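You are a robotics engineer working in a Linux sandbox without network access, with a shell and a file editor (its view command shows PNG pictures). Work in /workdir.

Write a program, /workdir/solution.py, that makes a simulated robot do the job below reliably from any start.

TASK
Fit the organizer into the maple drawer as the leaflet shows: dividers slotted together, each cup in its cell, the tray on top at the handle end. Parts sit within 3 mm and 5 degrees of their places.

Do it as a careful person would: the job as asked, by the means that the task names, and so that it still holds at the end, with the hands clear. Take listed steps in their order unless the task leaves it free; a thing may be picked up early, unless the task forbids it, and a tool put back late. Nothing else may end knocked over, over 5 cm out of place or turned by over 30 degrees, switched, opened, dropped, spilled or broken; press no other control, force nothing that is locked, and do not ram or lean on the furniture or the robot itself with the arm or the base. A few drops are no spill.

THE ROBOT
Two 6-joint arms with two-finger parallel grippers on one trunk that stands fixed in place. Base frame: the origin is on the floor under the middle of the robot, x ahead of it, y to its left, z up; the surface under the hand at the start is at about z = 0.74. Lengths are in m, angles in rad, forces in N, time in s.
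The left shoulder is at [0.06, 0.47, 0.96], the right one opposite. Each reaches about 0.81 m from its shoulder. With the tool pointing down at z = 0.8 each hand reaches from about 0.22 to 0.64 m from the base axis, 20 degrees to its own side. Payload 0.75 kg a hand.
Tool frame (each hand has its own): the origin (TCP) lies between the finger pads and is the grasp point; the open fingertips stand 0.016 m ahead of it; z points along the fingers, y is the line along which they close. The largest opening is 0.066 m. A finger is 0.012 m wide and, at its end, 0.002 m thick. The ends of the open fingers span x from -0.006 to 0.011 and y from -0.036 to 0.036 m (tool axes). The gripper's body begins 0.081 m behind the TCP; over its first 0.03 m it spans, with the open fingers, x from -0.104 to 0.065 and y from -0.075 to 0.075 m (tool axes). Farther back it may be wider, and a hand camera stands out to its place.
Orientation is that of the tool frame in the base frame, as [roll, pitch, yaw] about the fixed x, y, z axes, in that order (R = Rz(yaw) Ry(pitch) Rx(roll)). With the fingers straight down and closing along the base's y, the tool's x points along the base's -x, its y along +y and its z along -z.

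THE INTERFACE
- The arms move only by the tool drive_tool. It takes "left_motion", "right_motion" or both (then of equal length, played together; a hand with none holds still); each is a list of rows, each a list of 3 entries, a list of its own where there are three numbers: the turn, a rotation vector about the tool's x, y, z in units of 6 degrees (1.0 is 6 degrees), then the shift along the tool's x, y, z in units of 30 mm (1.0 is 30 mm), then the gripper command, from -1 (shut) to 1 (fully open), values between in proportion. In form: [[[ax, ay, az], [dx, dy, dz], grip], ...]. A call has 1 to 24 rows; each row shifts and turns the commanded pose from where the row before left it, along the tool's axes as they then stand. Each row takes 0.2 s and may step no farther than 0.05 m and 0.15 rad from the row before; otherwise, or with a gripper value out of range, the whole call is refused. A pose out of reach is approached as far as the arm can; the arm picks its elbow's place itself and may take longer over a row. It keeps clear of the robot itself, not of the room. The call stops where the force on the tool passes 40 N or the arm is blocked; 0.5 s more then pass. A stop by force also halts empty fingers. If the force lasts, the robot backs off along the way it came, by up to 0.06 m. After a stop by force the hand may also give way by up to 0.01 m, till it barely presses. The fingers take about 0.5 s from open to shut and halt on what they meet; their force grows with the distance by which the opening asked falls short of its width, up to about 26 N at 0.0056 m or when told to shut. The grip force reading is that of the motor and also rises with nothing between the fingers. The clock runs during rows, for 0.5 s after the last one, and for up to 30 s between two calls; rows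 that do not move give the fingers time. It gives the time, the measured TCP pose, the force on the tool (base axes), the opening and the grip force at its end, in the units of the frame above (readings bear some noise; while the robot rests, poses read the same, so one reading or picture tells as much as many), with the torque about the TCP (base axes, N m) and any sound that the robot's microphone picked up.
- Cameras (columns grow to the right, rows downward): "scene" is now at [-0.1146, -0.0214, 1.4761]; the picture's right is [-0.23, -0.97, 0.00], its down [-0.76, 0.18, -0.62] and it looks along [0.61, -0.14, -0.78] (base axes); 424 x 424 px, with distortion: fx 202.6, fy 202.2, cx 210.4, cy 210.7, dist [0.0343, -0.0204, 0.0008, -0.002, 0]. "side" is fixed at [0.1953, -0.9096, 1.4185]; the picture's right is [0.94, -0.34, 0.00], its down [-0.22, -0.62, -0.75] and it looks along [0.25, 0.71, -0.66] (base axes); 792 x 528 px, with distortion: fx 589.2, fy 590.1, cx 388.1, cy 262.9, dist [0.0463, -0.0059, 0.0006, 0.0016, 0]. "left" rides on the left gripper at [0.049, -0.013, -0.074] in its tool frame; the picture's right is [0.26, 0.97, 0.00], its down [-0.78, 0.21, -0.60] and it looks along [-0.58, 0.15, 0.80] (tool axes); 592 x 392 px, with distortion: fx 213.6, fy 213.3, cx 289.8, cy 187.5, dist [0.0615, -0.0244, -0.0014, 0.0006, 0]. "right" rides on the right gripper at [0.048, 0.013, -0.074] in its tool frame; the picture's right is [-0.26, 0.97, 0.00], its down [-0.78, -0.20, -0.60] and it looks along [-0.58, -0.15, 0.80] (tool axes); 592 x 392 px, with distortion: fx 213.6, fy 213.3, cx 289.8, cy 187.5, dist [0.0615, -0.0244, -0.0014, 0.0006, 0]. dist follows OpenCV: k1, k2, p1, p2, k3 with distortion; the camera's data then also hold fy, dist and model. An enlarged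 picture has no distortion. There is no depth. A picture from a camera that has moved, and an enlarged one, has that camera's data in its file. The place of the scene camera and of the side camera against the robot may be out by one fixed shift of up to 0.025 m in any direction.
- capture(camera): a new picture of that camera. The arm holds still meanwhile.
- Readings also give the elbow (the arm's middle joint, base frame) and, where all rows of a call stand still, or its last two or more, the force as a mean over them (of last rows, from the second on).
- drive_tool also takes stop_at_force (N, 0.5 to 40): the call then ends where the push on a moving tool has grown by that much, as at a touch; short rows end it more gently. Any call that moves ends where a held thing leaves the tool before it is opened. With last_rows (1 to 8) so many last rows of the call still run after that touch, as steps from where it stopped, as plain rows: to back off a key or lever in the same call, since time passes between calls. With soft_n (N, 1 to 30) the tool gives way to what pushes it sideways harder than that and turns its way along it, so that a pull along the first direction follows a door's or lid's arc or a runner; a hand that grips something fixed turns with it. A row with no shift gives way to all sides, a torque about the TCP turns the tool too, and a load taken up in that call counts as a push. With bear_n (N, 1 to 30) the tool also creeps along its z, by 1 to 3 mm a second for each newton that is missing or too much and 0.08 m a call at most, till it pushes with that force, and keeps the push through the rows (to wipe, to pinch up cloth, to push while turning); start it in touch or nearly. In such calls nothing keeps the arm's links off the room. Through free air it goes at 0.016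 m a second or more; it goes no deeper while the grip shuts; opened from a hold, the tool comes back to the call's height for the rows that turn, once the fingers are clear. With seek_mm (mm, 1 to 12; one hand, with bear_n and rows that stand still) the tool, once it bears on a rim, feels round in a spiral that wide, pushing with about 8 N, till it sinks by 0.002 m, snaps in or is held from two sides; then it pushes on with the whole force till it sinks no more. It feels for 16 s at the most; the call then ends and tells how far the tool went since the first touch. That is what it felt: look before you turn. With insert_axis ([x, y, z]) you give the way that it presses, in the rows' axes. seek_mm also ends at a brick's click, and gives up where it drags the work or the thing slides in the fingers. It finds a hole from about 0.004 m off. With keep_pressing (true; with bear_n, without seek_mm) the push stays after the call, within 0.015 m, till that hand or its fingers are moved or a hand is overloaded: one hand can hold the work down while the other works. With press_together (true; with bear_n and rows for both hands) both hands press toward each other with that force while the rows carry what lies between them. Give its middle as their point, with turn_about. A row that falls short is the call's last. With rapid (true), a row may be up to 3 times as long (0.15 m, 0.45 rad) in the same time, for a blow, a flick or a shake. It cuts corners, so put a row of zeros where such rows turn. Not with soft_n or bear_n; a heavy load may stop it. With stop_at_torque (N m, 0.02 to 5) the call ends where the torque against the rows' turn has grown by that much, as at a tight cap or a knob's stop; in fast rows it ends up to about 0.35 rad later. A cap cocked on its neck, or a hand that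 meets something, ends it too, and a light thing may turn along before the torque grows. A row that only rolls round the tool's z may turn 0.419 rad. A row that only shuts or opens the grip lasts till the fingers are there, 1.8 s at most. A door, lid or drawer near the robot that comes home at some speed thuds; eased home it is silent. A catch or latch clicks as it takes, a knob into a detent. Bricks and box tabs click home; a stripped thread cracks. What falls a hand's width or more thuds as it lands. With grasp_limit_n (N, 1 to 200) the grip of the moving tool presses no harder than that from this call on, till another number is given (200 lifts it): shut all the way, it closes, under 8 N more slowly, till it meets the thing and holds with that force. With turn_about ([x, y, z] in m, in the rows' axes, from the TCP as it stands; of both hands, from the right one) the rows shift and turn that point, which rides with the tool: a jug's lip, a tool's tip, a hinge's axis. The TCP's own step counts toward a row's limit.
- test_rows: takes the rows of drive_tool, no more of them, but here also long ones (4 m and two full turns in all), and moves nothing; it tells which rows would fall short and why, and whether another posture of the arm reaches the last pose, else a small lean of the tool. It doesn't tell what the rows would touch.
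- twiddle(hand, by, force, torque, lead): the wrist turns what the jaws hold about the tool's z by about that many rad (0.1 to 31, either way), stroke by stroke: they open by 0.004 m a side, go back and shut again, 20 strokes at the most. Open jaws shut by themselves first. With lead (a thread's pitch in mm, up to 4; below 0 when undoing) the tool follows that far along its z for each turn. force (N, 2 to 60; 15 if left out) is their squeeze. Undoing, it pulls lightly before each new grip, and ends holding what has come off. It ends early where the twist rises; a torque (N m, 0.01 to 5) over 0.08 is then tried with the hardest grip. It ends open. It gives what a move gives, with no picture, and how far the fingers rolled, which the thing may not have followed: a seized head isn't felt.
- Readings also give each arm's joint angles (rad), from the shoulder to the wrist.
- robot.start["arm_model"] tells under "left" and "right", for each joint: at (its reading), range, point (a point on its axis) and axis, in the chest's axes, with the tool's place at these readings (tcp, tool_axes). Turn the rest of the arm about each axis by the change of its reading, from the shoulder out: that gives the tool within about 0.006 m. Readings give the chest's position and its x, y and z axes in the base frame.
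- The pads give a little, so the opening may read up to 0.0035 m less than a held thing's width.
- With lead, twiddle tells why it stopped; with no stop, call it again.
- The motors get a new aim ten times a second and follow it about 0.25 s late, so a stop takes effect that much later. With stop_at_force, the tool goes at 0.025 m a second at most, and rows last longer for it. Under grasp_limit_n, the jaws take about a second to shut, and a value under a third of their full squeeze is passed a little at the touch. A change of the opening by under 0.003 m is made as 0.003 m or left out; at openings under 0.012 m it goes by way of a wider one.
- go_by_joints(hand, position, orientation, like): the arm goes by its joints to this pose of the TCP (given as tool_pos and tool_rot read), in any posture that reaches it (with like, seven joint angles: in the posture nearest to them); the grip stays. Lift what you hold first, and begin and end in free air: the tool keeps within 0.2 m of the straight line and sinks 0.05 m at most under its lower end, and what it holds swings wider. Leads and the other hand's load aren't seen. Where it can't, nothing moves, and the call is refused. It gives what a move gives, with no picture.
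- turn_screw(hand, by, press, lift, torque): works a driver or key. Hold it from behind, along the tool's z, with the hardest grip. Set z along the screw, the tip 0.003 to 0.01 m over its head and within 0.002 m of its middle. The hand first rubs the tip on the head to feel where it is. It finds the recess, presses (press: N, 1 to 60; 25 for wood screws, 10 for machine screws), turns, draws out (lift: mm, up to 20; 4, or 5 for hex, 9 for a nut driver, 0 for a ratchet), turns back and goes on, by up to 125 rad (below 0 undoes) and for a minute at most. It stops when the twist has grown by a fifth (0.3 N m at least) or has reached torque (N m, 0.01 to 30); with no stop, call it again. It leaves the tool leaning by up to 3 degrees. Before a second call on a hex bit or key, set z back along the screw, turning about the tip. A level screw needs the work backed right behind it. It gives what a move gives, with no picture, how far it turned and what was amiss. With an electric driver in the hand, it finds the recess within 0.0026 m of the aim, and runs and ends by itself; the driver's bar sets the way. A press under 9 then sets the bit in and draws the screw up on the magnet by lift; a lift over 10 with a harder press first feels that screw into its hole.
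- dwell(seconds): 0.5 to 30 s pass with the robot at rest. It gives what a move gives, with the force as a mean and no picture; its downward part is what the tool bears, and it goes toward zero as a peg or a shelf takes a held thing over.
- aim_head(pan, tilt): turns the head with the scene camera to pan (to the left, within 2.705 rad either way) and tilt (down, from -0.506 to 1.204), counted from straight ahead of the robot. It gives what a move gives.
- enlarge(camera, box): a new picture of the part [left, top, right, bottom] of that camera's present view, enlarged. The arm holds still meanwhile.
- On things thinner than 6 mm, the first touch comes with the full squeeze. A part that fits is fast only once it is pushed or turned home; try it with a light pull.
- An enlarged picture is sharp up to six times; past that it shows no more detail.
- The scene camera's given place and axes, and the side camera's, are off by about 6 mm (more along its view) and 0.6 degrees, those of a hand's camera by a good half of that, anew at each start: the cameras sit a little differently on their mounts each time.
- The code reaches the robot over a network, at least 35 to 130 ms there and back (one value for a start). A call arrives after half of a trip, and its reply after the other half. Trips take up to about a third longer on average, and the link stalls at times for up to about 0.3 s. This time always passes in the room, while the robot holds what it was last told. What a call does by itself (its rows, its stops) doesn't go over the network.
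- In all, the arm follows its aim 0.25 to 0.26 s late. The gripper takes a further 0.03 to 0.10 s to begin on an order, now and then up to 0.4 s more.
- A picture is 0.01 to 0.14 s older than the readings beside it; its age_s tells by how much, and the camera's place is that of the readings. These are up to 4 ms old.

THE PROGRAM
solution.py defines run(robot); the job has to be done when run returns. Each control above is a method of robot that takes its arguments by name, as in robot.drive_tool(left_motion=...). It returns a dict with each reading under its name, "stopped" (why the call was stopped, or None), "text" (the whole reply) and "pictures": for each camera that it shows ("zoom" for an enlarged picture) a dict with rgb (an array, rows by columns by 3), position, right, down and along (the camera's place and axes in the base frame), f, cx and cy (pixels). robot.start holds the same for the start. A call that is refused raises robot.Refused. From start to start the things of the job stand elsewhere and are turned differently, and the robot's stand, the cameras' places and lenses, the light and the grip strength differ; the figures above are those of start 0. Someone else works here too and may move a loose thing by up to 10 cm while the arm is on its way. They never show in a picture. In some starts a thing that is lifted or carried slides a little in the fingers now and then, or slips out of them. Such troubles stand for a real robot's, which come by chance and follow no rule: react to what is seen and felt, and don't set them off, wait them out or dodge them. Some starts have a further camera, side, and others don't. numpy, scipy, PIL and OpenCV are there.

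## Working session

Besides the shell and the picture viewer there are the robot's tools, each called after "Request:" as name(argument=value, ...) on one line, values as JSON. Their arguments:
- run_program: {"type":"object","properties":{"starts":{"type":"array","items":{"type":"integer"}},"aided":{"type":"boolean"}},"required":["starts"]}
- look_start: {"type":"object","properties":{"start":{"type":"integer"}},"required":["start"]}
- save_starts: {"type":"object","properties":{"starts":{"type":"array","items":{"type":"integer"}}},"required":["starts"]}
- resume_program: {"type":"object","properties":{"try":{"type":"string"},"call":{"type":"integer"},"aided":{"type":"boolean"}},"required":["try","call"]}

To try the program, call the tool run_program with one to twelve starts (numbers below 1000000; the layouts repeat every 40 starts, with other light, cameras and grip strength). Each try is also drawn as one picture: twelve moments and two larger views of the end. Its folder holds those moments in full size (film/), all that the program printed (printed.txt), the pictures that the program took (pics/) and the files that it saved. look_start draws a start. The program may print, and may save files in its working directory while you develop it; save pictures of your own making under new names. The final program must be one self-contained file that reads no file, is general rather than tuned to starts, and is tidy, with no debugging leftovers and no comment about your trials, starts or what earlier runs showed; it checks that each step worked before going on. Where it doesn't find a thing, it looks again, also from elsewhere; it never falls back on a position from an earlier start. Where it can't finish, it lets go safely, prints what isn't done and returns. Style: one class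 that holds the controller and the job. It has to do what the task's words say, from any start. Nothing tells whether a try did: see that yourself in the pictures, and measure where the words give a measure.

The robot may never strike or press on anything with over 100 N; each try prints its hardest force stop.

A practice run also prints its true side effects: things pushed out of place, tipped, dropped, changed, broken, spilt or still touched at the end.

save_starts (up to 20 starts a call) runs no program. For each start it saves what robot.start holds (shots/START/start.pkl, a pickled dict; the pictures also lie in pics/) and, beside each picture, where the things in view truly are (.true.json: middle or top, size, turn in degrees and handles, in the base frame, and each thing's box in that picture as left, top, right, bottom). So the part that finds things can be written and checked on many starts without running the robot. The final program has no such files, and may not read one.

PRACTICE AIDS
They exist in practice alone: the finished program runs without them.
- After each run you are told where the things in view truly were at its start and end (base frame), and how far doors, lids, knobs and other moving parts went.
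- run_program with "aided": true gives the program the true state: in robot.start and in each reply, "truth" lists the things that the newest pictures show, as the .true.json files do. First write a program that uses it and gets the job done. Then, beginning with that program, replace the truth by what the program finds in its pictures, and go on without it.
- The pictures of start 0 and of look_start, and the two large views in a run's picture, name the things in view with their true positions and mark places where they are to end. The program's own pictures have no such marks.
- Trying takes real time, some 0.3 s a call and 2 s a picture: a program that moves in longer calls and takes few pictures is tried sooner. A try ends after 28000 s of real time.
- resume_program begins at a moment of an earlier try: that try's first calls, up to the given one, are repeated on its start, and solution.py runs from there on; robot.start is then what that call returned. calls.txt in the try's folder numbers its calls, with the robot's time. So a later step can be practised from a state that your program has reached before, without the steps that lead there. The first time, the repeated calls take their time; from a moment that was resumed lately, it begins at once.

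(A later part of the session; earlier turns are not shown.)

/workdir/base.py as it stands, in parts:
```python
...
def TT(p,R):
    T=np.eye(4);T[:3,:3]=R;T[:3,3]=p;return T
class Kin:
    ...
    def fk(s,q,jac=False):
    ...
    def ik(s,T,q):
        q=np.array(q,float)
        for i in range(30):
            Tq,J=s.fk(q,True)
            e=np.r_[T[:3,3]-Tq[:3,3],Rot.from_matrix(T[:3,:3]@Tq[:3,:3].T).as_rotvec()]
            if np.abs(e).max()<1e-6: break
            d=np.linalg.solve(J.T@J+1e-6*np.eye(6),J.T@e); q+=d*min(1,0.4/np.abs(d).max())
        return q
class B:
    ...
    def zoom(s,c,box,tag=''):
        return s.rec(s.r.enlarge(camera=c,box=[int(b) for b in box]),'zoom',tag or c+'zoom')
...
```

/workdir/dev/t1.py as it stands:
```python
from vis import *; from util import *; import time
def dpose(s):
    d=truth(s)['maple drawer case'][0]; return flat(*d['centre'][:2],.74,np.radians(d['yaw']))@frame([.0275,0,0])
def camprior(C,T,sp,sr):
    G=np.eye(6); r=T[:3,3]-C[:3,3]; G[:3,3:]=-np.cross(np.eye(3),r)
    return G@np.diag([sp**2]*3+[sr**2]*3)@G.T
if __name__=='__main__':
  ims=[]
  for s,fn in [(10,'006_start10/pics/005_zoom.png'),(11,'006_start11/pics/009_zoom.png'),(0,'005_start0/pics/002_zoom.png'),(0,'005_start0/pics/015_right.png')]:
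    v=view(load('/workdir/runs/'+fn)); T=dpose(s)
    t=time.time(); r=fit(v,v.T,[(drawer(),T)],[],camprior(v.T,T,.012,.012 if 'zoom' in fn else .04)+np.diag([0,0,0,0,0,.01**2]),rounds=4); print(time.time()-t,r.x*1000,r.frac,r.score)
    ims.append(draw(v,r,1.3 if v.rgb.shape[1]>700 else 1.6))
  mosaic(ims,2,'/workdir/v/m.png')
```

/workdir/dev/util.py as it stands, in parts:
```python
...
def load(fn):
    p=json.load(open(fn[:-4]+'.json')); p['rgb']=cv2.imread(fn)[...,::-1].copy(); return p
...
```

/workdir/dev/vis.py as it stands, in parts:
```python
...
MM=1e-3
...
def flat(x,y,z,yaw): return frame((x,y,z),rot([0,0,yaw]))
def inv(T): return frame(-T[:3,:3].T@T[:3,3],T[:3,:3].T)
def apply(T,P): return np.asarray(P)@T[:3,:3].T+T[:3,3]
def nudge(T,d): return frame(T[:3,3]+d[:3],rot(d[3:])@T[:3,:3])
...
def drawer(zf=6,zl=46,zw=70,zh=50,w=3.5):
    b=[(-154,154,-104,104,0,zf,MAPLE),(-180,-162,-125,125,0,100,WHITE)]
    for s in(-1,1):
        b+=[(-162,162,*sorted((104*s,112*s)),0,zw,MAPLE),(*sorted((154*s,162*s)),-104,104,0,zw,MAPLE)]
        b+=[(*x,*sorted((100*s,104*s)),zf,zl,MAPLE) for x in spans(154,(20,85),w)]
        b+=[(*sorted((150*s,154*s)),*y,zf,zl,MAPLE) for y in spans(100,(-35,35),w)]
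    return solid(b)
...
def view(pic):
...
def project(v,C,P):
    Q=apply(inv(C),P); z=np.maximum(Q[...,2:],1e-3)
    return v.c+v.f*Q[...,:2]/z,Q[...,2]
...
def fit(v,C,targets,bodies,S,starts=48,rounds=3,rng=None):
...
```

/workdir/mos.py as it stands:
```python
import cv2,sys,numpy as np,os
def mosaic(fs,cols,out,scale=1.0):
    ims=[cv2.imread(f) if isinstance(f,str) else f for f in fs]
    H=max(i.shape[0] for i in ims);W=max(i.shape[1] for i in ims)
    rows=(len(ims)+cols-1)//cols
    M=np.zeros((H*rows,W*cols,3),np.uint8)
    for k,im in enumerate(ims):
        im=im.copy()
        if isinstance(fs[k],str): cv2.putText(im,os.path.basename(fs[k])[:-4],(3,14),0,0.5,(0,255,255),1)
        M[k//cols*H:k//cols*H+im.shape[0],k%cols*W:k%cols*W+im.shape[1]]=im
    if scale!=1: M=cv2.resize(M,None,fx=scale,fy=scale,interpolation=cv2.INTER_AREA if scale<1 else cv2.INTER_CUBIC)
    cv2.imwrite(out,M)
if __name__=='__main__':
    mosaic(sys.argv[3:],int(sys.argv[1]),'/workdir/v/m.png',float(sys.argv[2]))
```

View /workdir/v/m.png

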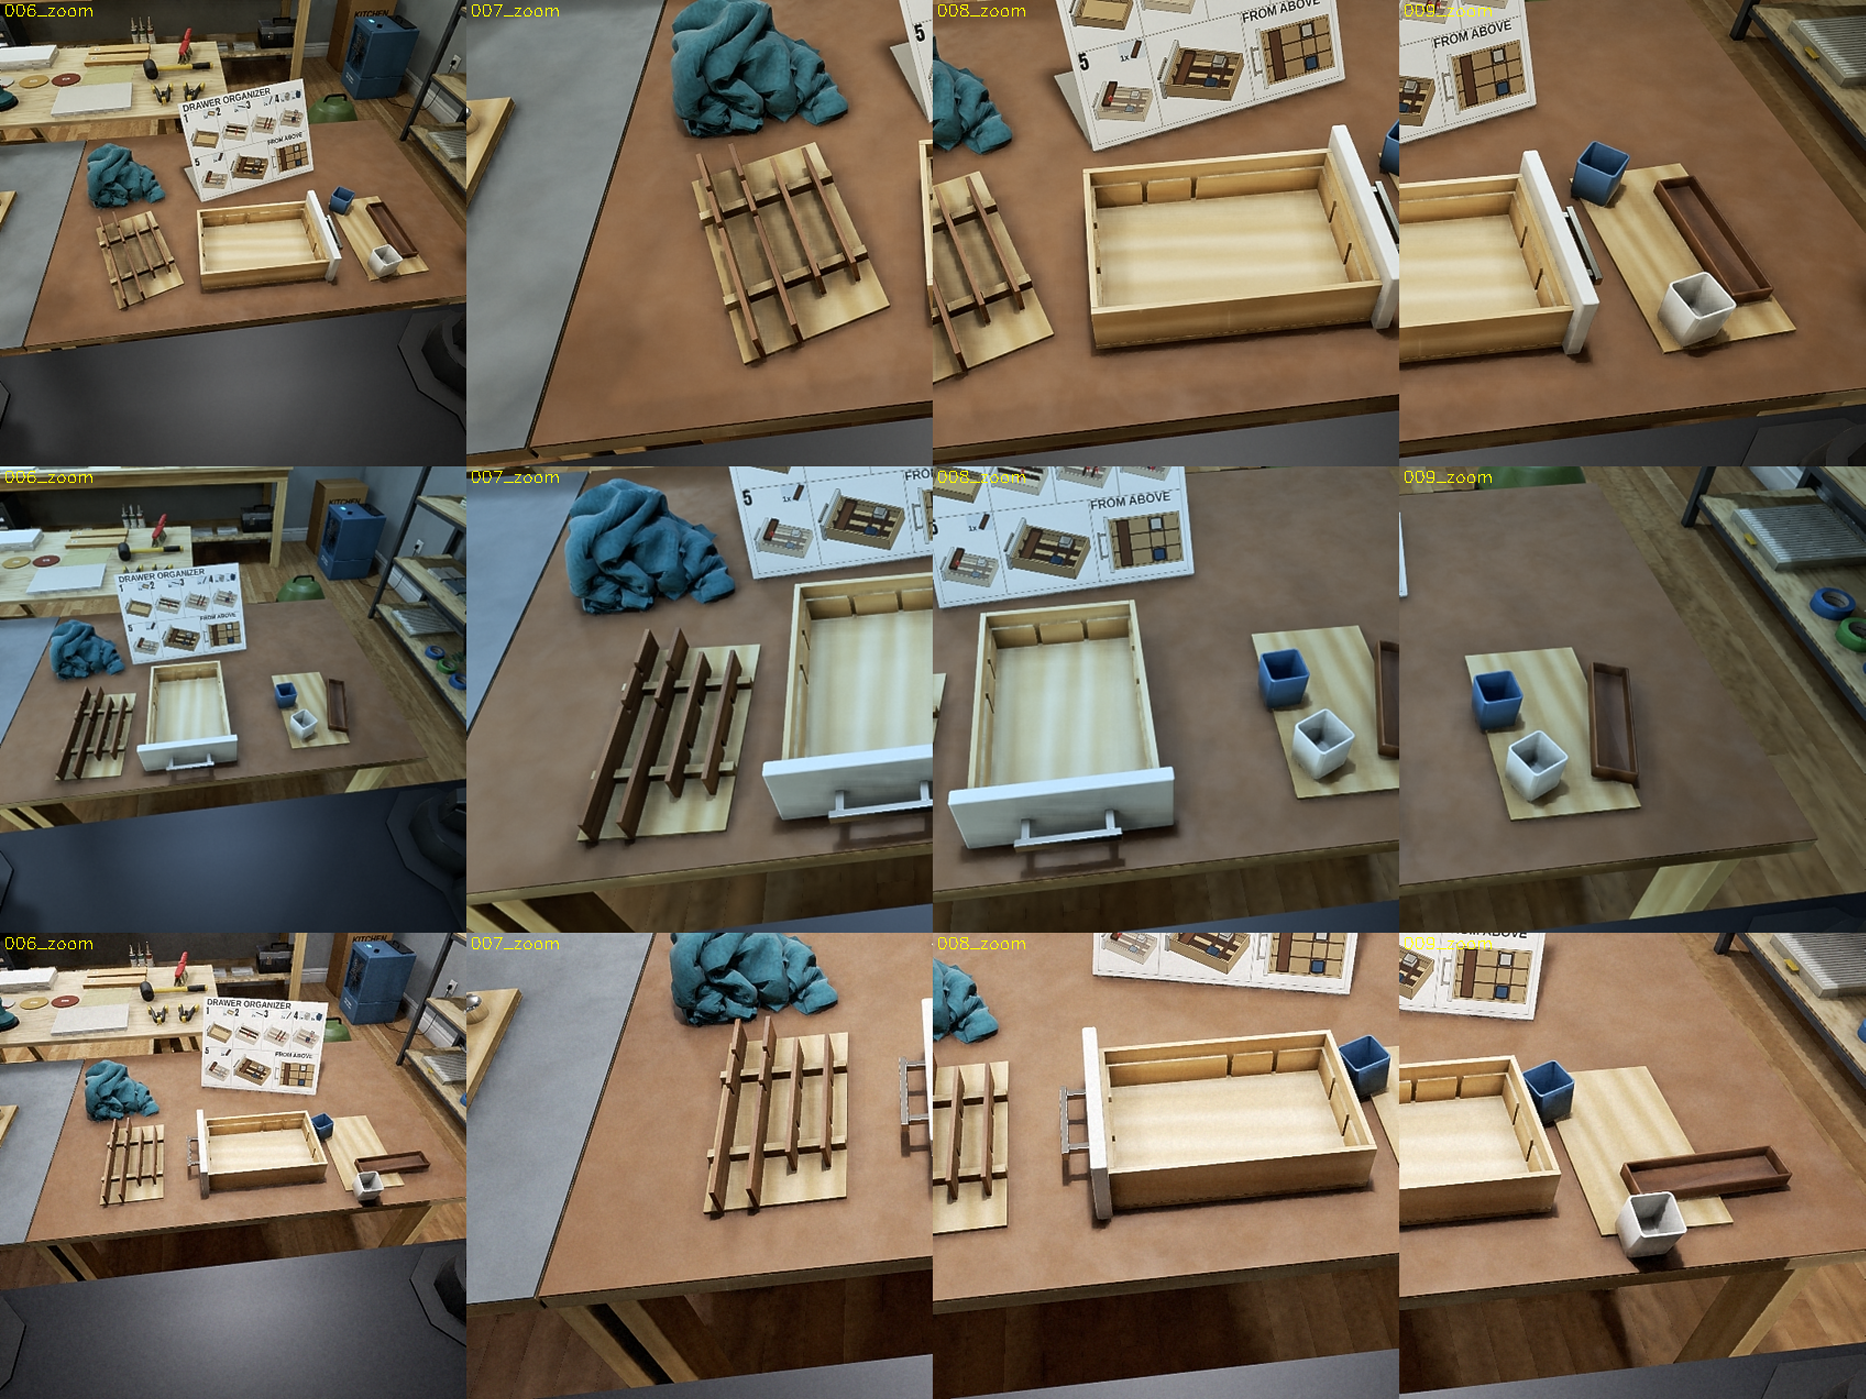

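```bash
cd /workdir && cat > dev/t6.py <<'E'
import sys; sys.path.insert(0,'/workdir')
import pickle,numpy as np
from base import *
from scipy.optimize import least_squares
for run in ('008_start0','008_start16','010_start0'):
    L=pickle.load(open(f'/workdir/runs/{run}/log.pkl','rb'))
    k=Kin(L['start']['arm_model']['right'],np.array(L['start']['chest position']))
    T0=TT(L['start']['right_tool_pos'],Rot.from_euler('xyz',L['start']['right_tool_rot']).as_matrix())
    print('start',L['start']['right_tool_pos'],L['start']['right_tool_rot'])
    D=[];prev=None
    for l in L['log']:
        if l['kind']=='move' and l['h']=='right':
            q=np.array(l['r']['right_joint angles'])[[0,1,3,4,5,6]]
            Tr=TT(l['r']['right_tool_pos'],Rot.from_euler('xyz',l['r']['right_tool_rot']).as_matrix())
            qr=k.ik(Tr,q)
            if prev is not None and (l['tag']=='pose'): D.append((l['cmd'],Tr,qr,np.tanh((qr-prev)/0.01),k.fk(qr,True)[1]))
            prev=qr
    if not D: continue
    for mode in(0,1):
        def f(x,raw=False):
            E=T0@TT(x[:3],Rot.from_rotvec(x[3:6]).as_matrix())@np.linalg.inv(T0) if mode else np.eye(4)
            R=[]
            for c,Tr,qr,sg,J in D:
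                c=E@c; e=np.r_[c[:3,3]-Tr[:3,3],Rot.from_matrix(c[:3,:3]@Tr[:3,:3].T).as_rotvec()]
                R.append(e-J@(x[6:12]*sg+x[12:18]))
            R=np.array(R)
            return R if raw else np.r_[(R/np.r_[[.001]*3,[.003]*3]).ravel(),x/0.02]
        o=least_squares(f,np.zeros(18)); print(run,mode,np.round(o.x*1000,1).reshape(3,6),'\n res',np.round(f(o.x,True).std(0)*1000,2))
E
python3 dev/t6.py
```

```text
start [0.4311, -0.3597, 1.0432] [-3.138, -0.019, -3.14]
008_start0 0 [[ 0.   0.   0.   0.   0.   0. ]
 [ 4.3 13.   9.   2.5  2.3  7.7]
 [-1.6 -8.7  0.2  8.8 -4.1 -2. ]] 
 res [1.29 1.12 1.18 4.23 2.62 2.69]
008_start0 1 [[  0.6  -0.5 -11.    0.8 -21.2  -5.4]
 [  4.5  13.3   9.2   3.1   2.3   7.6]
 [  2.  -27.8  -5.3  -4.8   4.6  -1.8]] 
 res [1.19 0.95 0.85 3.37 2.63 2.44]
start [0.3437, -0.2376, 1.0265] [-3.128, -0.012, -3.139]
008_start16 0 [[  0.    0.    0.    0.    0.    0. ]
 [  4.   11.7   5.3   2.3   2.1   6.5]
 [  0.7 -12.9   5.7  -1.7  -5.2   2.1]] 
 res [1.53 1.21 2.99 3.84 5.66 3.02]
008_start16 1 [[  0.6   1.5  -3.6   0.4 -12.1  -7.3]
 [  4.   12.    5.4   2.5   1.9   6.7]
 [  7.4 -18.   -2.8  -8.9  -1.4   1.9]] 
 res [1.48 1.21 2.96 3.23 5.65 3.21]
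start [0.4311, -0.3597, 1.0432] [-3.138, -0.019, -3.14]
```

```bash
cd /workdir/dev && cat > t7.py <<'E'
from t1 import *
import pickle
from base import Kin
cal=pickle.load(open('cal.pkl','rb'))
L=pickle.load(open('/workdir/runs/008_start0/log.pkl','rb'))
k=Kin(L['start']['arm_model']['right'],np.array(L['start']['chest position']))
dq=np.array([34.566,15.077,-10.605,-79.601,-4.817,-2.056])*1e-3
ims=[]
zs=[l for l in L['log'] if l['tag']=='sidezoom']
# camera shift from the drawer in the full side picture
v0=view(load('/workdir/runs/008_start0/pics/000_side.png')); T=dpose(0)@flat(0,0,0,.007)
r=fit(v0,v0.T,[(drawer(),T)],[],camprior(v0.T,T,.015,.012),rounds=4); print(r.x,r.frac)
fix=T@inv(nudge(T,r.x))
for l,ax in zip(zs,(0,1,1)):
    v=view(l['pic']); C=fix@v.T
    q=np.array(l['r']['right_joint angles'])[[0,1,3,4,5,6]]; Tt=k.fk(q+dq)
    a=np.arange(-130,90,.25)*MM; z=np.arange(-210,30,.25)*MM
    P=np.zeros((len(z),len(a),3)); P[...,ax]=a[None]+(0.02 if ax else 0); P[...,2]=z[:,None]
    u=project(v,C,apply(Tt,P))[0].astype(np.float32)
    im=cv2.remap(v.rgb[...,::-1],u,None,cv2.INTER_CUBIC); im=(255*(im/255.)**.55).astype(np.uint8)
    for m in range(-120,90,20):
        x=int((m+130)*4); cv2.line(im,(x,0),(x,960),(0,255,255),1); cv2.putText(im,str(m+(20 if ax else 0)),(x+2,955),0,.45,(0,0,255),1)
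    for m in range(-200,30,20):
        y=int((m+210)*4); cv2.line(im,(0,y),(880,y),(0,255,255),1); cv2.putText(im,str(m),(2,y-2),0,.45,(0,0,255),1)
    ims.append(im); print(apply(inv(Tt),C[:3,3]))
cv2.imwrite('/workdir/v/m.png',np.hstack(ims[:2]))
E
python3 t7.py
```

```text
[ 0.01   0.004 -0.002  0.006 -0.002 -0.009] [0.917]
[ 0.013 -0.83   0.032]
[ 0.833 -0.005  0.034]
[ 0.833 -0.001  0.035]
```

View /workdir/v/m.png

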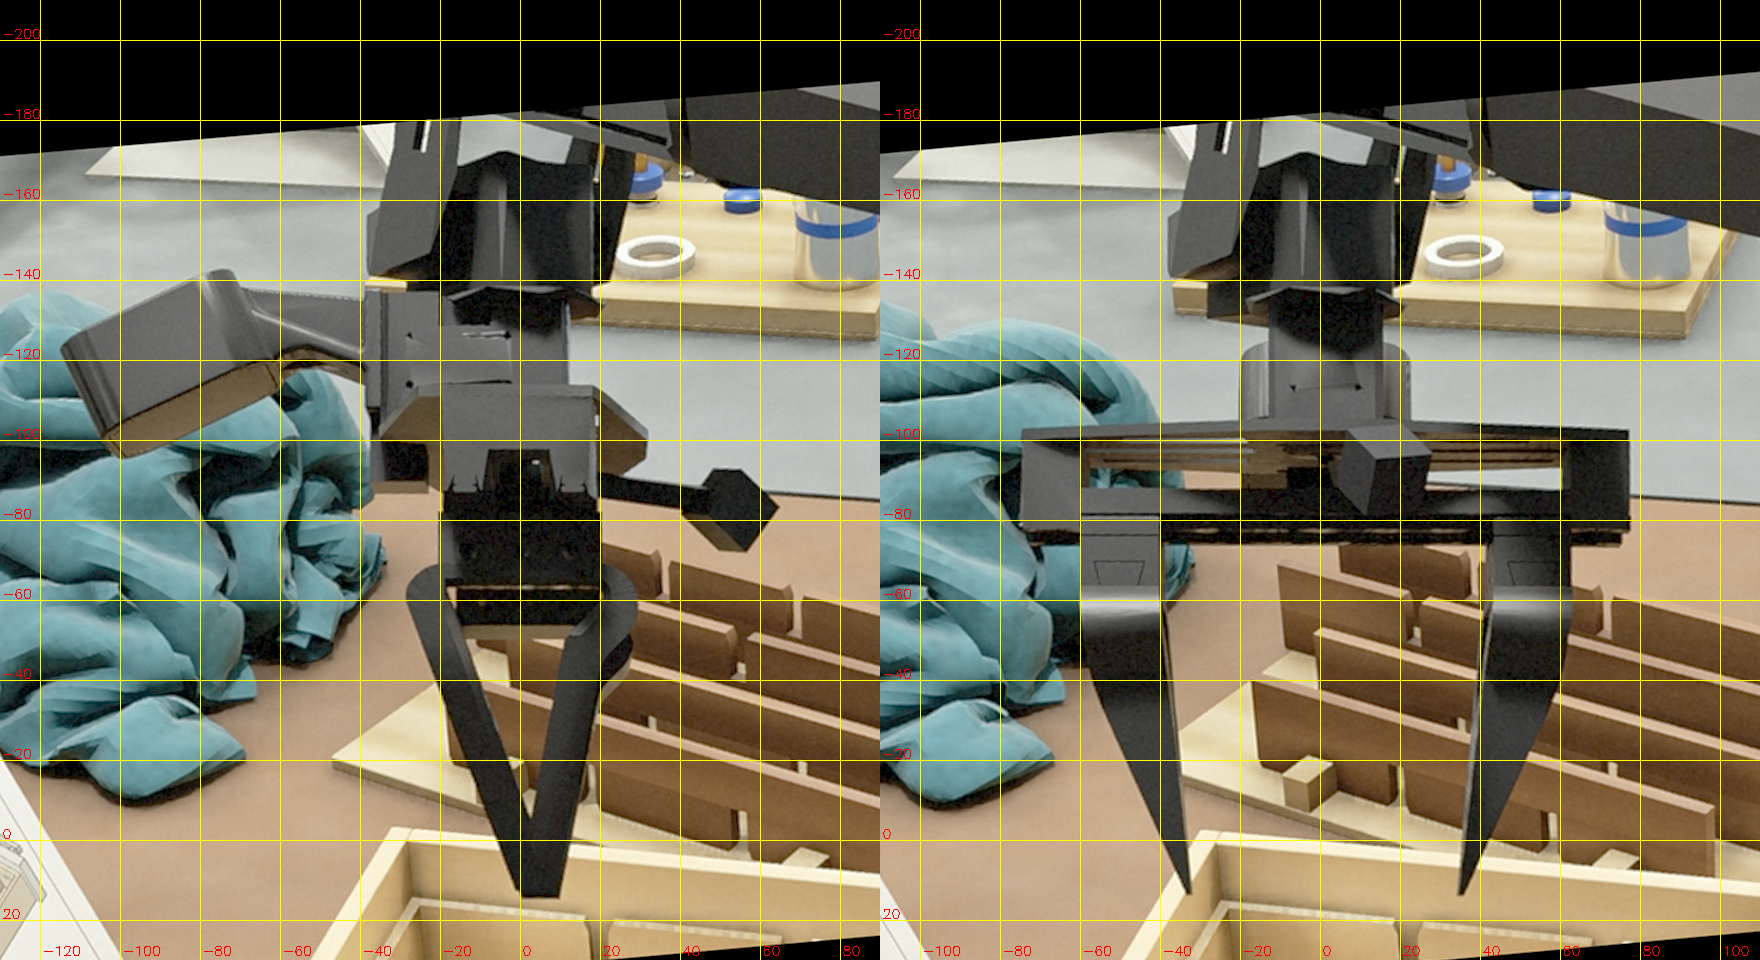

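```bash
mkdir -p /workdir/src && cd /workdir/src && cat > a_geom.py <<'E'
"""Fit the organizer into the maple drawer: dividers, cups, then the tray.

The parts are known by their drawings. Their edges are matched in the pictures,
and one Kalman filter keeps their poses together with the errors of the cameras
and of the arms' joints. Every step is planned on that estimate and then checked.
"""
from itertools import product
from types import SimpleNamespace as Record

import cv2
import numpy as np
from scipy.spatial import cKDTree
from scipy.spatial.transform import Rotation

MM = 1e-3
DEG = np.pi / 180
UP = np.array([0.0, 0.0, 1.0])
HANDS = ("left", "right")
TABLE_Z = 0.74
WORK_AREA = ((0.22, 0.82), (-0.76, 0.58))


# ---------------------------------------------------------------- rigid motions

def rot(vector):
    return Rotation.from_rotvec(vector).as_matrix()


def rotvec(matrix):
    return Rotation.from_matrix(matrix).as_rotvec()


def frame(position=(0, 0, 0), axes=np.eye(3)):
    pose = np.eye(4)
    pose[:3, :3], pose[:3, 3] = axes, position
    return pose


def flat(x, y, z, yaw=0.0):
    return frame((x, y, z), rot(UP * yaw))


def inv(pose):
    return frame(-pose[:3, :3].T @ pose[:3, 3], pose[:3, :3].T)


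def apply(pose, points):
    return np.asarray(points) @ np.swapaxes(pose[..., :3, :3], -1, -2) + (
        pose[:3, 3] if pose.ndim == 2 else pose[..., None, :3, 3])


def nudge(pose, twist):
    """The pose shifted, and turned about its own origin, in base axes."""
    return frame(pose[:3, 3] + twist[:3], rot(twist[3:]) @ pose[:3, :3])


def offset(start, end):
    """The twist that nudges one pose onto another."""
    return np.r_[end[:3, 3] - start[:3, 3], rotvec(end[:3, :3] @ start[:3, :3].T)]


def lifted(pose, height):
    return frame(UP * height) @ pose


def adjoint(pose):
    """Carries a twist from the pose's own frame to the base frame."""
    axes = pose[:3, :3]
    return np.block([[axes, np.cross(pose[:3, 3], axes.T).T], [np.zeros((3, 3)), axes]])


# ---------------------------------------------------------------- the parts' drawings (mm)

TABLE, MAPLE, WALNUT, WHITE, BLUE = range(5)
# Log brightness, yellowness and blueness of each material's side and top, against the table's.
LOOKS = np.array([
    [[0.0, 0.0, 0.0], [0.0, 0.0, 0.0]],
    [[0.1, 0.22, -0.25], [0.55, 0.15, 0.1]],
    [[-1.1, 0.02, -0.25], [-0.15, -0.02, 0.1]],
    [[0.35, 0.02, 0.65], [0.7, 0.02, 0.7]],
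    [[-0.6, 0.12, 1.65], [-0.1, 0.1, 1.5]]])
LOOK_SPREAD = np.array([0.45, 0.12, 0.45])


def solid(boxes):
    """A shape made of boxes (x, y and z spans, material, radii of the x, y and z edges)."""
    spans = np.array([box[:3] for box in boxes], float) * MM
    low, high = spans.min(2), spans.max(2)
    edges = []
    for lo, hi, box in zip(low, high, boxes):
        for a, one, two in product(range(3), (-1, 1), (-1, 1)):
            along, b, c = np.roll(np.eye(3), -a, 0)
            b, c = b * one, c * two
            corner = np.where(b + c > 0, hi, lo) * (1 - along)
            points = corner + np.arange(lo[a] + 1.5 * MM, hi[a] - 1.4 * MM, MM)[:, None] * along
            probes = points[:, None, None] + 0.2 * MM * np.array([b + c, b - c, c - b, -b - c])[:, None]
            filled = ((probes > low) & (probes < high)).all(3).any(2).sum(1)
            trim = max(box[4][:a] + box[4][a + 1:]) * MM
            keep = (filled % 2 == 1) & (points[:, a] > low[:, a].min() + trim) & (points[:, a] < high[:, a].max() - trim)
            rest = np.tile(np.r_[along, b, c, len(edges)], (len(points), 1))
            edges.append(np.c_[points, rest, (filled == 1) * box[4][a] * MM][keep])
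    edges = np.vstack(edges)
    return Record(low=low, high=high, material=np.array([box[3] for box in boxes]), boxes=boxes,
                  points=edges[:, :3], along=edges[:, 3:6], faces=edges[:, 6:12].reshape(-1, 2, 3),
                  edge=edges[:, 12].astype(int), radius=edges[:, 13],
                  corners=np.array(list(product(*zip(low.min(0), high.max(0))))))


def slotted(half, slots):
    """The spans that slots of 7 mm leave of a length."""
    ends = [-half] + [slot + side for slot in slots for side in (-3.5, 3.5)] + [half]
    return list(zip(ends[::2], ends[1::2]))


def tub(a, b, height, wall, material, radii):
    boxes = [((wall - a, a - wall), (wall - b, b - wall), (0, 3))]
    for s in (-1, 1):
        boxes += [((-a, a), (s * b, s * (b - wall)), (0, height)),
                  ((s * a, s * (a - wall)), (wall - b, b - wall), (0, height))]
    return solid([(*box, material, radii) for box in boxes])


def drawer_shape():
    boxes = [((-154, 154), (-104, 104), (0, 6))]
    for s in (-1, 1):
        boxes += [((-162, 162), (104 * s, 112 * s), (0, 70)), ((154 * s, 162 * s), (-104, 104), (0, 70))]
        boxes += [(x, (100 * s, 104 * s), (6, 46)) for x in slotted(154, CROSS_SLOTS)]
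        boxes += [((150 * s, 154 * s), y, (6, 46)) for y in slotted(100, LONG_SLOTS)]
    return solid([(*box, MAPLE, EASED) for box in boxes] + [((-180, -162), (-125, 125), (0, 100), WHITE, (3, 3, 3))])


def divider_shape(half, slots, whole, notched):
    boxes = [((-half, half), (-3, 3), whole)] + [(x, (-3, 3), notched) for x in slotted(half, slots)]
    return solid([(*box, WALNUT, EASED) for box in boxes])


def rack_shape():
    boxes = [((-150, 150), (-85, 85), (0, 6))]
    boxes += [((69 * s, 81 * s), y, (6, 20)) for s in (-1, 1) for y in slotted(80, RACK_SLOTS)]
    return solid([(*box, MAPLE, EASED) for box in boxes])


EASED = (0.6, 0.6, 0.6)
LONG_SLOTS, CROSS_SLOTS, RACK_SLOTS = (-35, 35), (20, 85), (-63, -21, 21, 63)
SHAPES = {
    "drawer": drawer_shape(),
    "rack": rack_shape(),
    "long": divider_shape(153.5, CROSS_SLOTS, (0, 20), (20, 40)),
    "cross": divider_shape(103.5, LONG_SLOTS, (20, 40), (0, 20)),
    "white": tub(28, 28, 60, 3, WHITE, (1.2, 1.2, 6)),
    "blue": tub(28, 28, 60, 3, BLUE, (1.2, 1.2, 6)),
    "tray": tub(28, 103, 22, 4, WALNUT, (1.5, 1.5, 4))}
E
cat > b_vision.py <<'E'


# ---------------------------------------------------------------- pictures

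def make_view(picture):
    """A picture without distortion, with its gradients and its colours in log terms."""
    rgb, f = np.ascontiguousarray(picture["rgb"]), picture["f"]
    free = np.ones(rgb.shape[:2], np.uint8)
    if "dist" in picture:
        lens, ideal = (np.array([[f, 0, picture["cx"]], [0, fy, picture["cy"]], [0, 0, 1]]) for fy in (picture["fy"], f))
        maps = cv2.initUndistortRectifyMap(lens, np.array(picture["dist"], float), None, ideal, rgb.shape[1::-1], cv2.CV_32FC1)
        rgb = cv2.remap(rgb, *maps, cv2.INTER_CUBIC, borderMode=cv2.BORDER_REPLICATE)
        free = cv2.erode(cv2.remap(free, *maps, cv2.INTER_NEAREST), np.ones((3, 3)))
    smooth = cv2.GaussianBlur(rgb.astype(np.float32), (0, 0), 0.8)
    red, green, blue = np.log(smooth + 8).transpose(2, 0, 1)
    axes = rot(rotvec(np.array([picture["right"], picture["down"], picture["along"]], float).T))
    return Record(rgb=rgb, f=f, centre=np.array([picture["cx"], picture["cy"]]), free=free,
                  pose=frame(picture["position"], axes),
                  gx=cv2.Sobel(smooth, -1, 1, 0) / 8, gy=cv2.Sobel(smooth, -1, 0, 1) / 8,
                  look=np.dstack([(red + green + blue) / 3, green - (red + blue) / 2, blue - red]))


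def stitch(tiles):
    """Enlarged pictures of one camera, joined into one."""
    f = np.mean([tile["f"] for tile in tiles])
    centres = np.array([[tile["cx"], tile["cy"]] for tile in tiles])
    centre = centres.max(0)
    size = (centre - centres.min(0) + tiles[0]["rgb"].shape[1::-1]).astype(int)
    rgb = np.zeros((size[1], size[0], 3), np.uint8)
    for tile, own in zip(tiles, centres):
        scale = f / tile["f"]
        cv2.warpAffine(np.ascontiguousarray(tile["rgb"]), np.c_[np.eye(2) * scale, centre - scale * own],
                       tuple(size.tolist()), rgb, cv2.INTER_LINEAR, cv2.BORDER_TRANSPARENT)
    return dict(tiles[0], rgb=rgb, f=f, cx=centre[0], cy=centre[1])


def project(view, points):
    """The pixels and depths of points."""
    local = apply(inv(view.pose), points)
    return view.centre + view.f * local[..., :2] / np.maximum(local[..., 2:], MM), local[..., 2]


def sample(image, pixels):
    return cv2.remap(image, pixels.astype(np.float32), None, cv2.INTER_LINEAR)


def cast(view, pixels, bodies, shrink=0.0):
    """What the pixels would show: depth, material, face and whether that face looks up."""
    rays = np.c_[(pixels - view.centre) / view.f, np.ones(len(pixels))] @ view.pose[:3, :3].T
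    every = np.arange(len(rays))
    depth, material = np.full(len(rays), 9.0), np.full(len(rays), TABLE)
    face, top = np.full(len(rays), -1), np.ones(len(rays), int)
    for k, (shape, pose) in enumerate(bodies):
        eye, way = apply(inv(pose), view.pose[:3, 3]), (rays @ pose[:3, :3])[:, None] + 1e-12
        ends = (shape.low + shrink - eye) / way, (shape.high - shrink - eye) / way
        entry = np.minimum(*ends)
        reach = entry.max(2)
        reach[(reach > np.maximum(*ends).min(2)) | (reach < 0)] = np.inf
        box = reach.argmin(1)
        hit = reach[every, box] < depth
        axis = entry[every, box].argmax(1)[hit]
        depth[hit], material[hit] = reach[every, box][hit], shape.material[box[hit]]
        face[hit], top[hit] = 3 * k + axis, np.abs(pose[2, axis]) > 0.7
    return depth, material, face, top


def pick(record, keep):
    return Record(**{name: values[keep] for name, values in vars(record).items()})


def spaced(view, points, along, gap):
    """Those points of straight edges that lie in the free part of a view, some pixels apart."""
    pixel, depth = project(view, points)
    tangent = project(view, points + along * MM)[0] - pixel
    step = np.linalg.norm(tangent, axis=1) + 1e-9
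    keep = (depth > 0.03) & (pixel > 4).all(1) & (pixel < np.array(view.free.shape[::-1]) - 5).all(1)
    keep[keep] = view.free[pixel[keep, 1].astype(int), pixel[keep, 0].astype(int)]
    keep &= np.diff(np.cumsum(step * keep) // gap, prepend=-1) > 0
    return pick(Record(index=np.arange(len(points)), point=points, pixel=pixel, depth=depth,
                       normal=tangent[:, ::-1] * [-1, 1] / step[:, None]), keep)


def outline(view, targets, others, gap=8, clean=True):
    """The visible edges of the targets, each with the change of colour expected across it."""
    bodies, parts = targets + others, []
    for k, (shape, pose) in enumerate(targets):
        e = spaced(view, apply(pose, shape.points), shape.along @ pose[:3, :3].T, gap)
        e = pick(e, cast(view, e.pixel, bodies, 0.05 * MM)[0] > e.depth - 0.1 * MM)
        across = np.vstack([e.pixel + side * e.normal for side in (-2, -0.3, 0.3, 2)])
        depth, material, face, top = (values.reshape(4, -1) for values in cast(view, across, bodies))
        jumps = np.diff(depth, axis=0)
        jump = np.sign(jumps[1]) * (np.abs(jumps[1]) > np.abs(jumps[::2]).max(0) + 2 * MM)
        e.change = LOOKS[material[3], top[3]] - LOOKS[material[0], top[0]]
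        e.change[:, 0] -= 0.4 * jump * ~e.change.any(1)
        keep = e.change.any(1)
        if clean:
            keep &= (face[0] == face[1]) & (face[2] == face[3]) & (material[0] == material[1]) & (material[2] == material[3])
        # A rounded edge shows where the line of sight grazes it, or else at its middle.
        faces, radius = shape.faces[e.index] @ pose[:3, :3].T, shape.radius[e.index]
        facing = np.einsum("nfi,ni->nf", faces, view.pose[:3, 3] - e.point)
        grazed = facing.prod(1) < 0
        share = np.where(grazed[:, None], np.abs(facing[:, ::-1]), 1.0)
        share /= np.linalg.norm(share, axis=1, keepdims=True)
        e.point = e.point + np.einsum("n,nf,nfi->ni", radius, share - 1, faces)
        e.pixel = project(view, e.point)[0]
        e.body, e.edge = np.full(len(keep), k), shape.edge[e.index] + 1000 * k
        parts.append(pick(e, keep & (grazed | (radius < 2.5 * MM))))
    return Record(**{name: np.concatenate([vars(part)[name] for part in parts]) for name in vars(parts[0])})


def agreement(seen, expected):
    """How well a change of colour agrees with the expected one, from -1 to 1."""
    seen, expected = seen / LOOK_SPREAD, expected / LOOK_SPREAD
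    return (seen * expected).sum(-1) / np.sqrt(((seen ** 2).sum(-1) + 0.01) * ((expected ** 2).sum(-1) + 0.25))


def edges_near(view, e, reach, keep):
    """For each edge point, the likeliest edges across it in the picture: distances and weights."""
    steps = np.arange(-reach - 3, reach + 4)
    normal, tangent = e.normal[:, None], e.normal[:, None, ::-1] * [1, -1]
    line = e.pixel[:, None] + steps[:, None] * normal
    gx, gy, look, free = (np.mean([sample(image, line + side * tangent) for side in (-3, -1, 1, 3)], 0)
                          for image in (view.gx, view.gy, view.look, view.free.astype(np.float32)))
    across, along = (np.linalg.norm(gx * way[..., :1] + gy * way[..., 1:], axis=2) for way in (normal, tangent))
    before, here, after = across[:, 2:-4], across[:, 3:-3], across[:, 4:-2]
    peak = (here > before) & (here >= after) & (free[:, 1:-5] > 0.99) & (free[:, 5:-1] > 0.99)
    distance = steps[3:-3] + peak * 0.5 * (before - after) / np.minimum(before - 2 * here + after, -1e-6)
    colour = agreement(look[:, 5:-1] - look[:, 1:-5], e.change[:, None])
    weight = (peak * here ** 2 / (here ** 2 + 12) * np.exp(-0.5 * (along[:, 3:-3] / (0.25 * here + 0.7)) ** 2)
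              / (1 + np.exp(0.6 - 6 * colour)))
    best = np.argsort(-weight, 1)[:, :keep]
    return np.take_along_axis(distance, best, 1), np.take_along_axis(weight, best, 1)


def match(view, e, poses, root, state, limit, starts):
    """Slides edge points onto the picture's edges, from several starts, within `limit` pixels.

    The twists of the poses are root @ state, and the state is a priori a unit normal."""
    count = len(e.point)
    pull = np.c_[e.normal * view.f, -(e.normal * (e.pixel - view.centre)).sum(1)] / e.depth[:, None] @ view.pose[:3, :3].T
    slope = np.zeros((count, len(poses), 6))
    slope[np.arange(count), e.body] = np.c_[pull, np.cross(e.point - np.array(poses)[e.body, :3, 3], pull)]
    slope = slope.reshape(count, -1)
    gain, unit = slope @ root, np.eye(len(state))
    spread = np.percentile(np.linalg.norm(gain, axis=1), 80)
    wide = min(spread, limit)
    distance, weight = edges_near(view, e, int(np.clip(3 * wide + 3, 5, 70)), 6 if wide > 6 else 3)
    _, edge, size = np.unique(e.edge, return_inverse=True, return_counts=True)
    share = size[edge] ** -0.5
    moves = np.random.default_rng(0).normal(size=(starts if wide > 1.2 else 1, len(state))) * wide / spread
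    moves[0] = 0
    for blur in np.maximum(max(0.35 * wide, 1.0) * 0.75 ** np.arange(13), 0.9):
        miss = distance - (moves @ gain.T)[..., None]
        odds = weight * np.exp(-0.5 * (miss / blur) ** 2)
        trust = share / (odds.sum(2) + 0.1) / blur ** 2
        curve = (gain.T * (odds.sum(2) * trust)[:, None]) @ gain + unit
        push = ((odds * miss).sum(2) * trust) @ gain - state - moves
        moves = moves + 1.3 * np.linalg.solve(curve, push[..., None])[..., 0]
    score = np.log1p(odds.max(2) / 0.1) @ share - 0.5 * ((state + moves) ** 2).sum(1)
    results = []
    for k in np.argsort(-score):
        if all(np.abs(gain @ (state + moves[k] - other.state)).mean() > 1.5 for other in results):
            chosen = np.arange(count), odds[k].argmax(1)
            good = odds[k][chosen] / (odds[k][chosen] + 0.1)
            # The points of one edge share their errors, so each edge counts as two readings.
            trust = good / (0.16 + np.bincount(edge, good)[edge] / 2 * (0.06 + (0.2 * MM * view.f / e.depth) ** 2))
            found = state + np.linalg.solve(gain.T * trust @ gain + unit, gain.T * trust @ distance[chosen] - state)
            results.append(Record(state=found, score=score[k], information=slope.T * trust @ slope, edges=e, good=good > 0.6,
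                                  miss=distance[chosen]))
        if len(results) == 3:
            break
    return results


def fit(view, targets, others, covariance):
    """The twists that best lay the targets' edges on the picture's, given their prior covariance."""
    values, vectors = np.linalg.eigh(covariance)
    root = vectors * np.sqrt(np.maximum(values, 1e-14))
    beam = [Record(state=np.zeros(len(root)))]
    for limit, starts, keep in ((40, 64, 3), (5, 16, 2), (1.5, 1, 1), (1.0, 1, 1)):
        results = []
        for guess in beam:
            moved = [(shape, nudge(pose, twist)) for (shape, pose), twist in zip(targets, (root @ guess.state).reshape(-1, 6))]
            e = outline(view, moved, others)
            if len(e.point) >= 8:
                results += match(view, e, [pose for _, pose in moved], root, guess.state, limit, starts)
        if not results:
            return None
        results.sort(key=lambda result: -result.score)
        beam = [result for result in results[:keep] if result.score > 0.7 * results[0].score] or results[:1]
    best = beam[0]
    best.twist = root @ best.state
    best.count = np.bincount(best.edges.body, minlength=len(targets))
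    best.share = np.bincount(best.edges.body, best.good, len(targets)) / np.maximum(best.count, 1)
    return best
E
cd ../dev && cat > lib.py <<'E'
import sys,json,glob,pickle,time,os
sys.path.insert(0,'/workdir')
from mos import mosaic
for _f in sorted(glob.glob('/workdir/src/[a-y]_*.py')): exec(compile(open(_f).read(),_f,'exec'))
np.set_printoptions(suppress=True,linewidth=200,precision=3)
def load(fn):
    p=json.load(open(fn[:-4]+'.json')); p['rgb']=cv2.imread(fn)[...,::-1].copy(); return p
KIND={'maple drawer case':'drawer','long divider':'long','cross divider':'cross','blue organizer cup':'blue','white organizer cup':'white','sliding top tray':'tray','divider board':'rack'}
def tposes(things):
    out=[]
    for t in things:
        k=KIND.get(t['name'])
        if not k: continue
        y=np.radians(t['yaw']+(90 if k=='rack' else 0)); T=flat(*t['centre'][:2],t['centre'][2]-t['size'][2]/2,y)
        if k=='drawer': T=T@frame([.0275,0,0])
        out.append((k,T))
    return out
def truth(s):
    T={}
    for f in glob.glob(f'/workdir/shots/{s%40}/pics/*.true.json'):
        for t in json.load(open(f))['things']: T[(t['name'],tuple(t['centre']))]=t
    o=tposes([T[k] for k in sorted(T)])
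    if not any(k=='rack' for k,_ in o):
        d=[T for k,T in o if k in('long','cross')]; R=d[0].copy(); R[:3,3]=np.mean([T[:3,3] for T in d],0); R[2,3]=.74; o.append(('rack',R))
    return o
def camprior(C,poses,sp,sr,own):
    G=np.vstack([adjoint(frame(-T[:3,3]))@adjoint(C) for T in poses])
    return G@np.diag([sp**2]*3+[sr**2]*3)@G.T+np.diag(np.tile(np.square(own),len(poses)))
def draw(v,r,scale=2):
    im=cv2.resize(v.rgb[...,::-1],None,fx=scale,fy=scale,interpolation=cv2.INTER_CUBIC)
    m=cv2.resize(v.free.astype(np.uint8),None,fx=scale,fy=scale,interpolation=cv2.INTER_NEAREST)
    cs,_=cv2.findContours(m,cv2.RETR_LIST,cv2.CHAIN_APPROX_SIMPLE); cv2.drawContours(im,cs,-1,(255,128,0),1)
    if r is not None:
      for u,n,g in zip(r.edges.pixel,r.edges.normal,r.good):
        t=n[::-1]*[1,-1]; a=(u+.5-2*t)*scale-.5;b=(u+.5+2*t)*scale-.5
        cv2.line(im,tuple((a*16).astype(int).tolist()),tuple((b*16).astype(int).tolist()),(0,255,0) if g else (0,0,255),1,cv2.LINE_AA,4)
    return im
E
cat > t8.py <<'E'
from lib import *
ims=[];stat={};out={}
for s in (0,2,4,13,14,19,28,37):
    fs=sorted(glob.glob(f'/workdir/runs/010_start{s}/pics/*zoom.png'))[1:]
    v=make_view(stitch([load(f) for f in fs])); tr=truth(s)
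    tg=[(SHAPES[k],T) for k,T in tr]; t=time.time()
    r=fit(v,tg,[],camprior(v.pose,[T for _,T in tg],.014,.012,[.001,.001,.001,.01,.01,.01]))
    print(s,'%.1fs'%(time.time()-t),' '.join(f'{k}:{a:.2f}/{n}' for (k,_),a,n in zip(tr,r.share,r.count)))
    now=[(sh,nudge(T,d)) for (sh,T),d in zip(tg,r.twist.reshape(-1,6))]
    g=np.stack(np.meshgrid(np.arange(5,v.rgb.shape[1]-5,2),np.arange(5,v.rgb.shape[0]-5,2)),-1).reshape(-1,2)
    d,m,f,top=cast(v,g.astype(float),now); lk=v.look[g[:,1],g[:,0]]
    spots=np.array([[x,y,.74] for x in np.arange(.3,.7,.02) for y in np.arange(-.6,.5,.02)]); ref=np.median(sample(v.look,project(v,spots)[0][None])[0],0)
    print('   ref',ref)
    for a in range(1,5):
        for b in range(2): stat.setdefault((a,b),[]).append(np.median(lk[(m==a)&(top==b)],0)-ref)
    ims.append(draw(v,r,1.7)[130:640])
for k in stat: print(k,np.mean(stat[k],0),np.std(stat[k],0))
cv2.imwrite('/workdir/v/m.png',np.vstack([i[:,:1500] for i in (ims[0],ims[4],ims[5])]))
E
python3 t8.py
```

```text
0 0.8s blue:0.80/15 cross:0.57/21 cross:0.71/34 rack:0.62/160 long:0.83/54 long:0.41/29 drawer:0.92/331 tray:0.83/103 white:0.69/36
   ref [ 4.732  0.036 -0.562]
2 0.8s blue:0.75/12 cross:0.81/43 cross:0.93/45 rack:0.61/80 long:0.78/63 long:0.62/61 drawer:0.90/320 tray:0.86/83 white:0.70/23
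   ref [ 4.732  0.04  -0.527]
4 1.1s blue:0.75/16 cross:0.76/46 cross:0.87/47 rack:0.60/101 long:0.64/67 long:0.83/66 drawer:0.93/365 tray:0.80/70 white:0.59/39
   ref [ 4.668  0.015 -0.562]
13 0.7s blue:0.79/19 cross:0.77/43 cross:0.91/46 rack:0.53/91 long:0.86/66 long:0.67/66 drawer:0.92/278 tray:0.74/95 white:0.72/25
   ref [ 4.884  0.013 -0.615]
14 0.7s blue:0.75/16 cross:0.89/46 cross:0.83/46 rack:0.50/88 long:0.89/70 long:0.65/71 drawer:0.89/224 tray:0.87/84 white:0.64/25
   ref [ 4.671  0.027 -0.225]
19 1.0s blue:0.43/7 cross:0.89/36 cross:0.80/35 long:0.78/51 long:0.79/42 drawer:0.87/319 tray:0.75/112 white:0.30/30 rack:0.66/100
   ref [ 4.964  0.01  -0.438]
28 1.0s blue:0.77/13 cross:0.82/45 cross:0.87/45 rack:0.53/85 long:0.81/63 long:0.64/67 drawer:0.94/288 tray:0.81/75 white:0.74/19
   ref [ 4.869  0.024 -0.569]
37 1.1s blue:0.81/26 cross:0.93/41 cross:0.81/42 rack:0.48/111 long:0.66/53 long:0.81/57 drawer:0.81/397 tray:0.80/81 white:0.68/44
   ref [ 4.63  -0.023 -0.572]
(1, 0) [-0.245  0.089 -0.259] [0.199 0.011 0.087]
(1, 1) [0.45  0.043 0.222] [0.053 0.013 0.034]
(2, 0) [-0.97   0.046 -0.415] [0.096 0.016 0.039]
(2, 1) [-0.2   -0.026 -0.003] [0.046 0.005 0.024]
(3, 0) [0.133 0.009 0.354] [0.193 0.015 0.046]
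(3, 1) [ 0.707 -0.013  0.531] [0.079 0.013 0.051]
(4, 0) [-0.589  0.035  1.043] [0.124 0.013 0.058]
(4, 1) [-0.039  0.009  0.945] [0.116 0.018 0.106]
```

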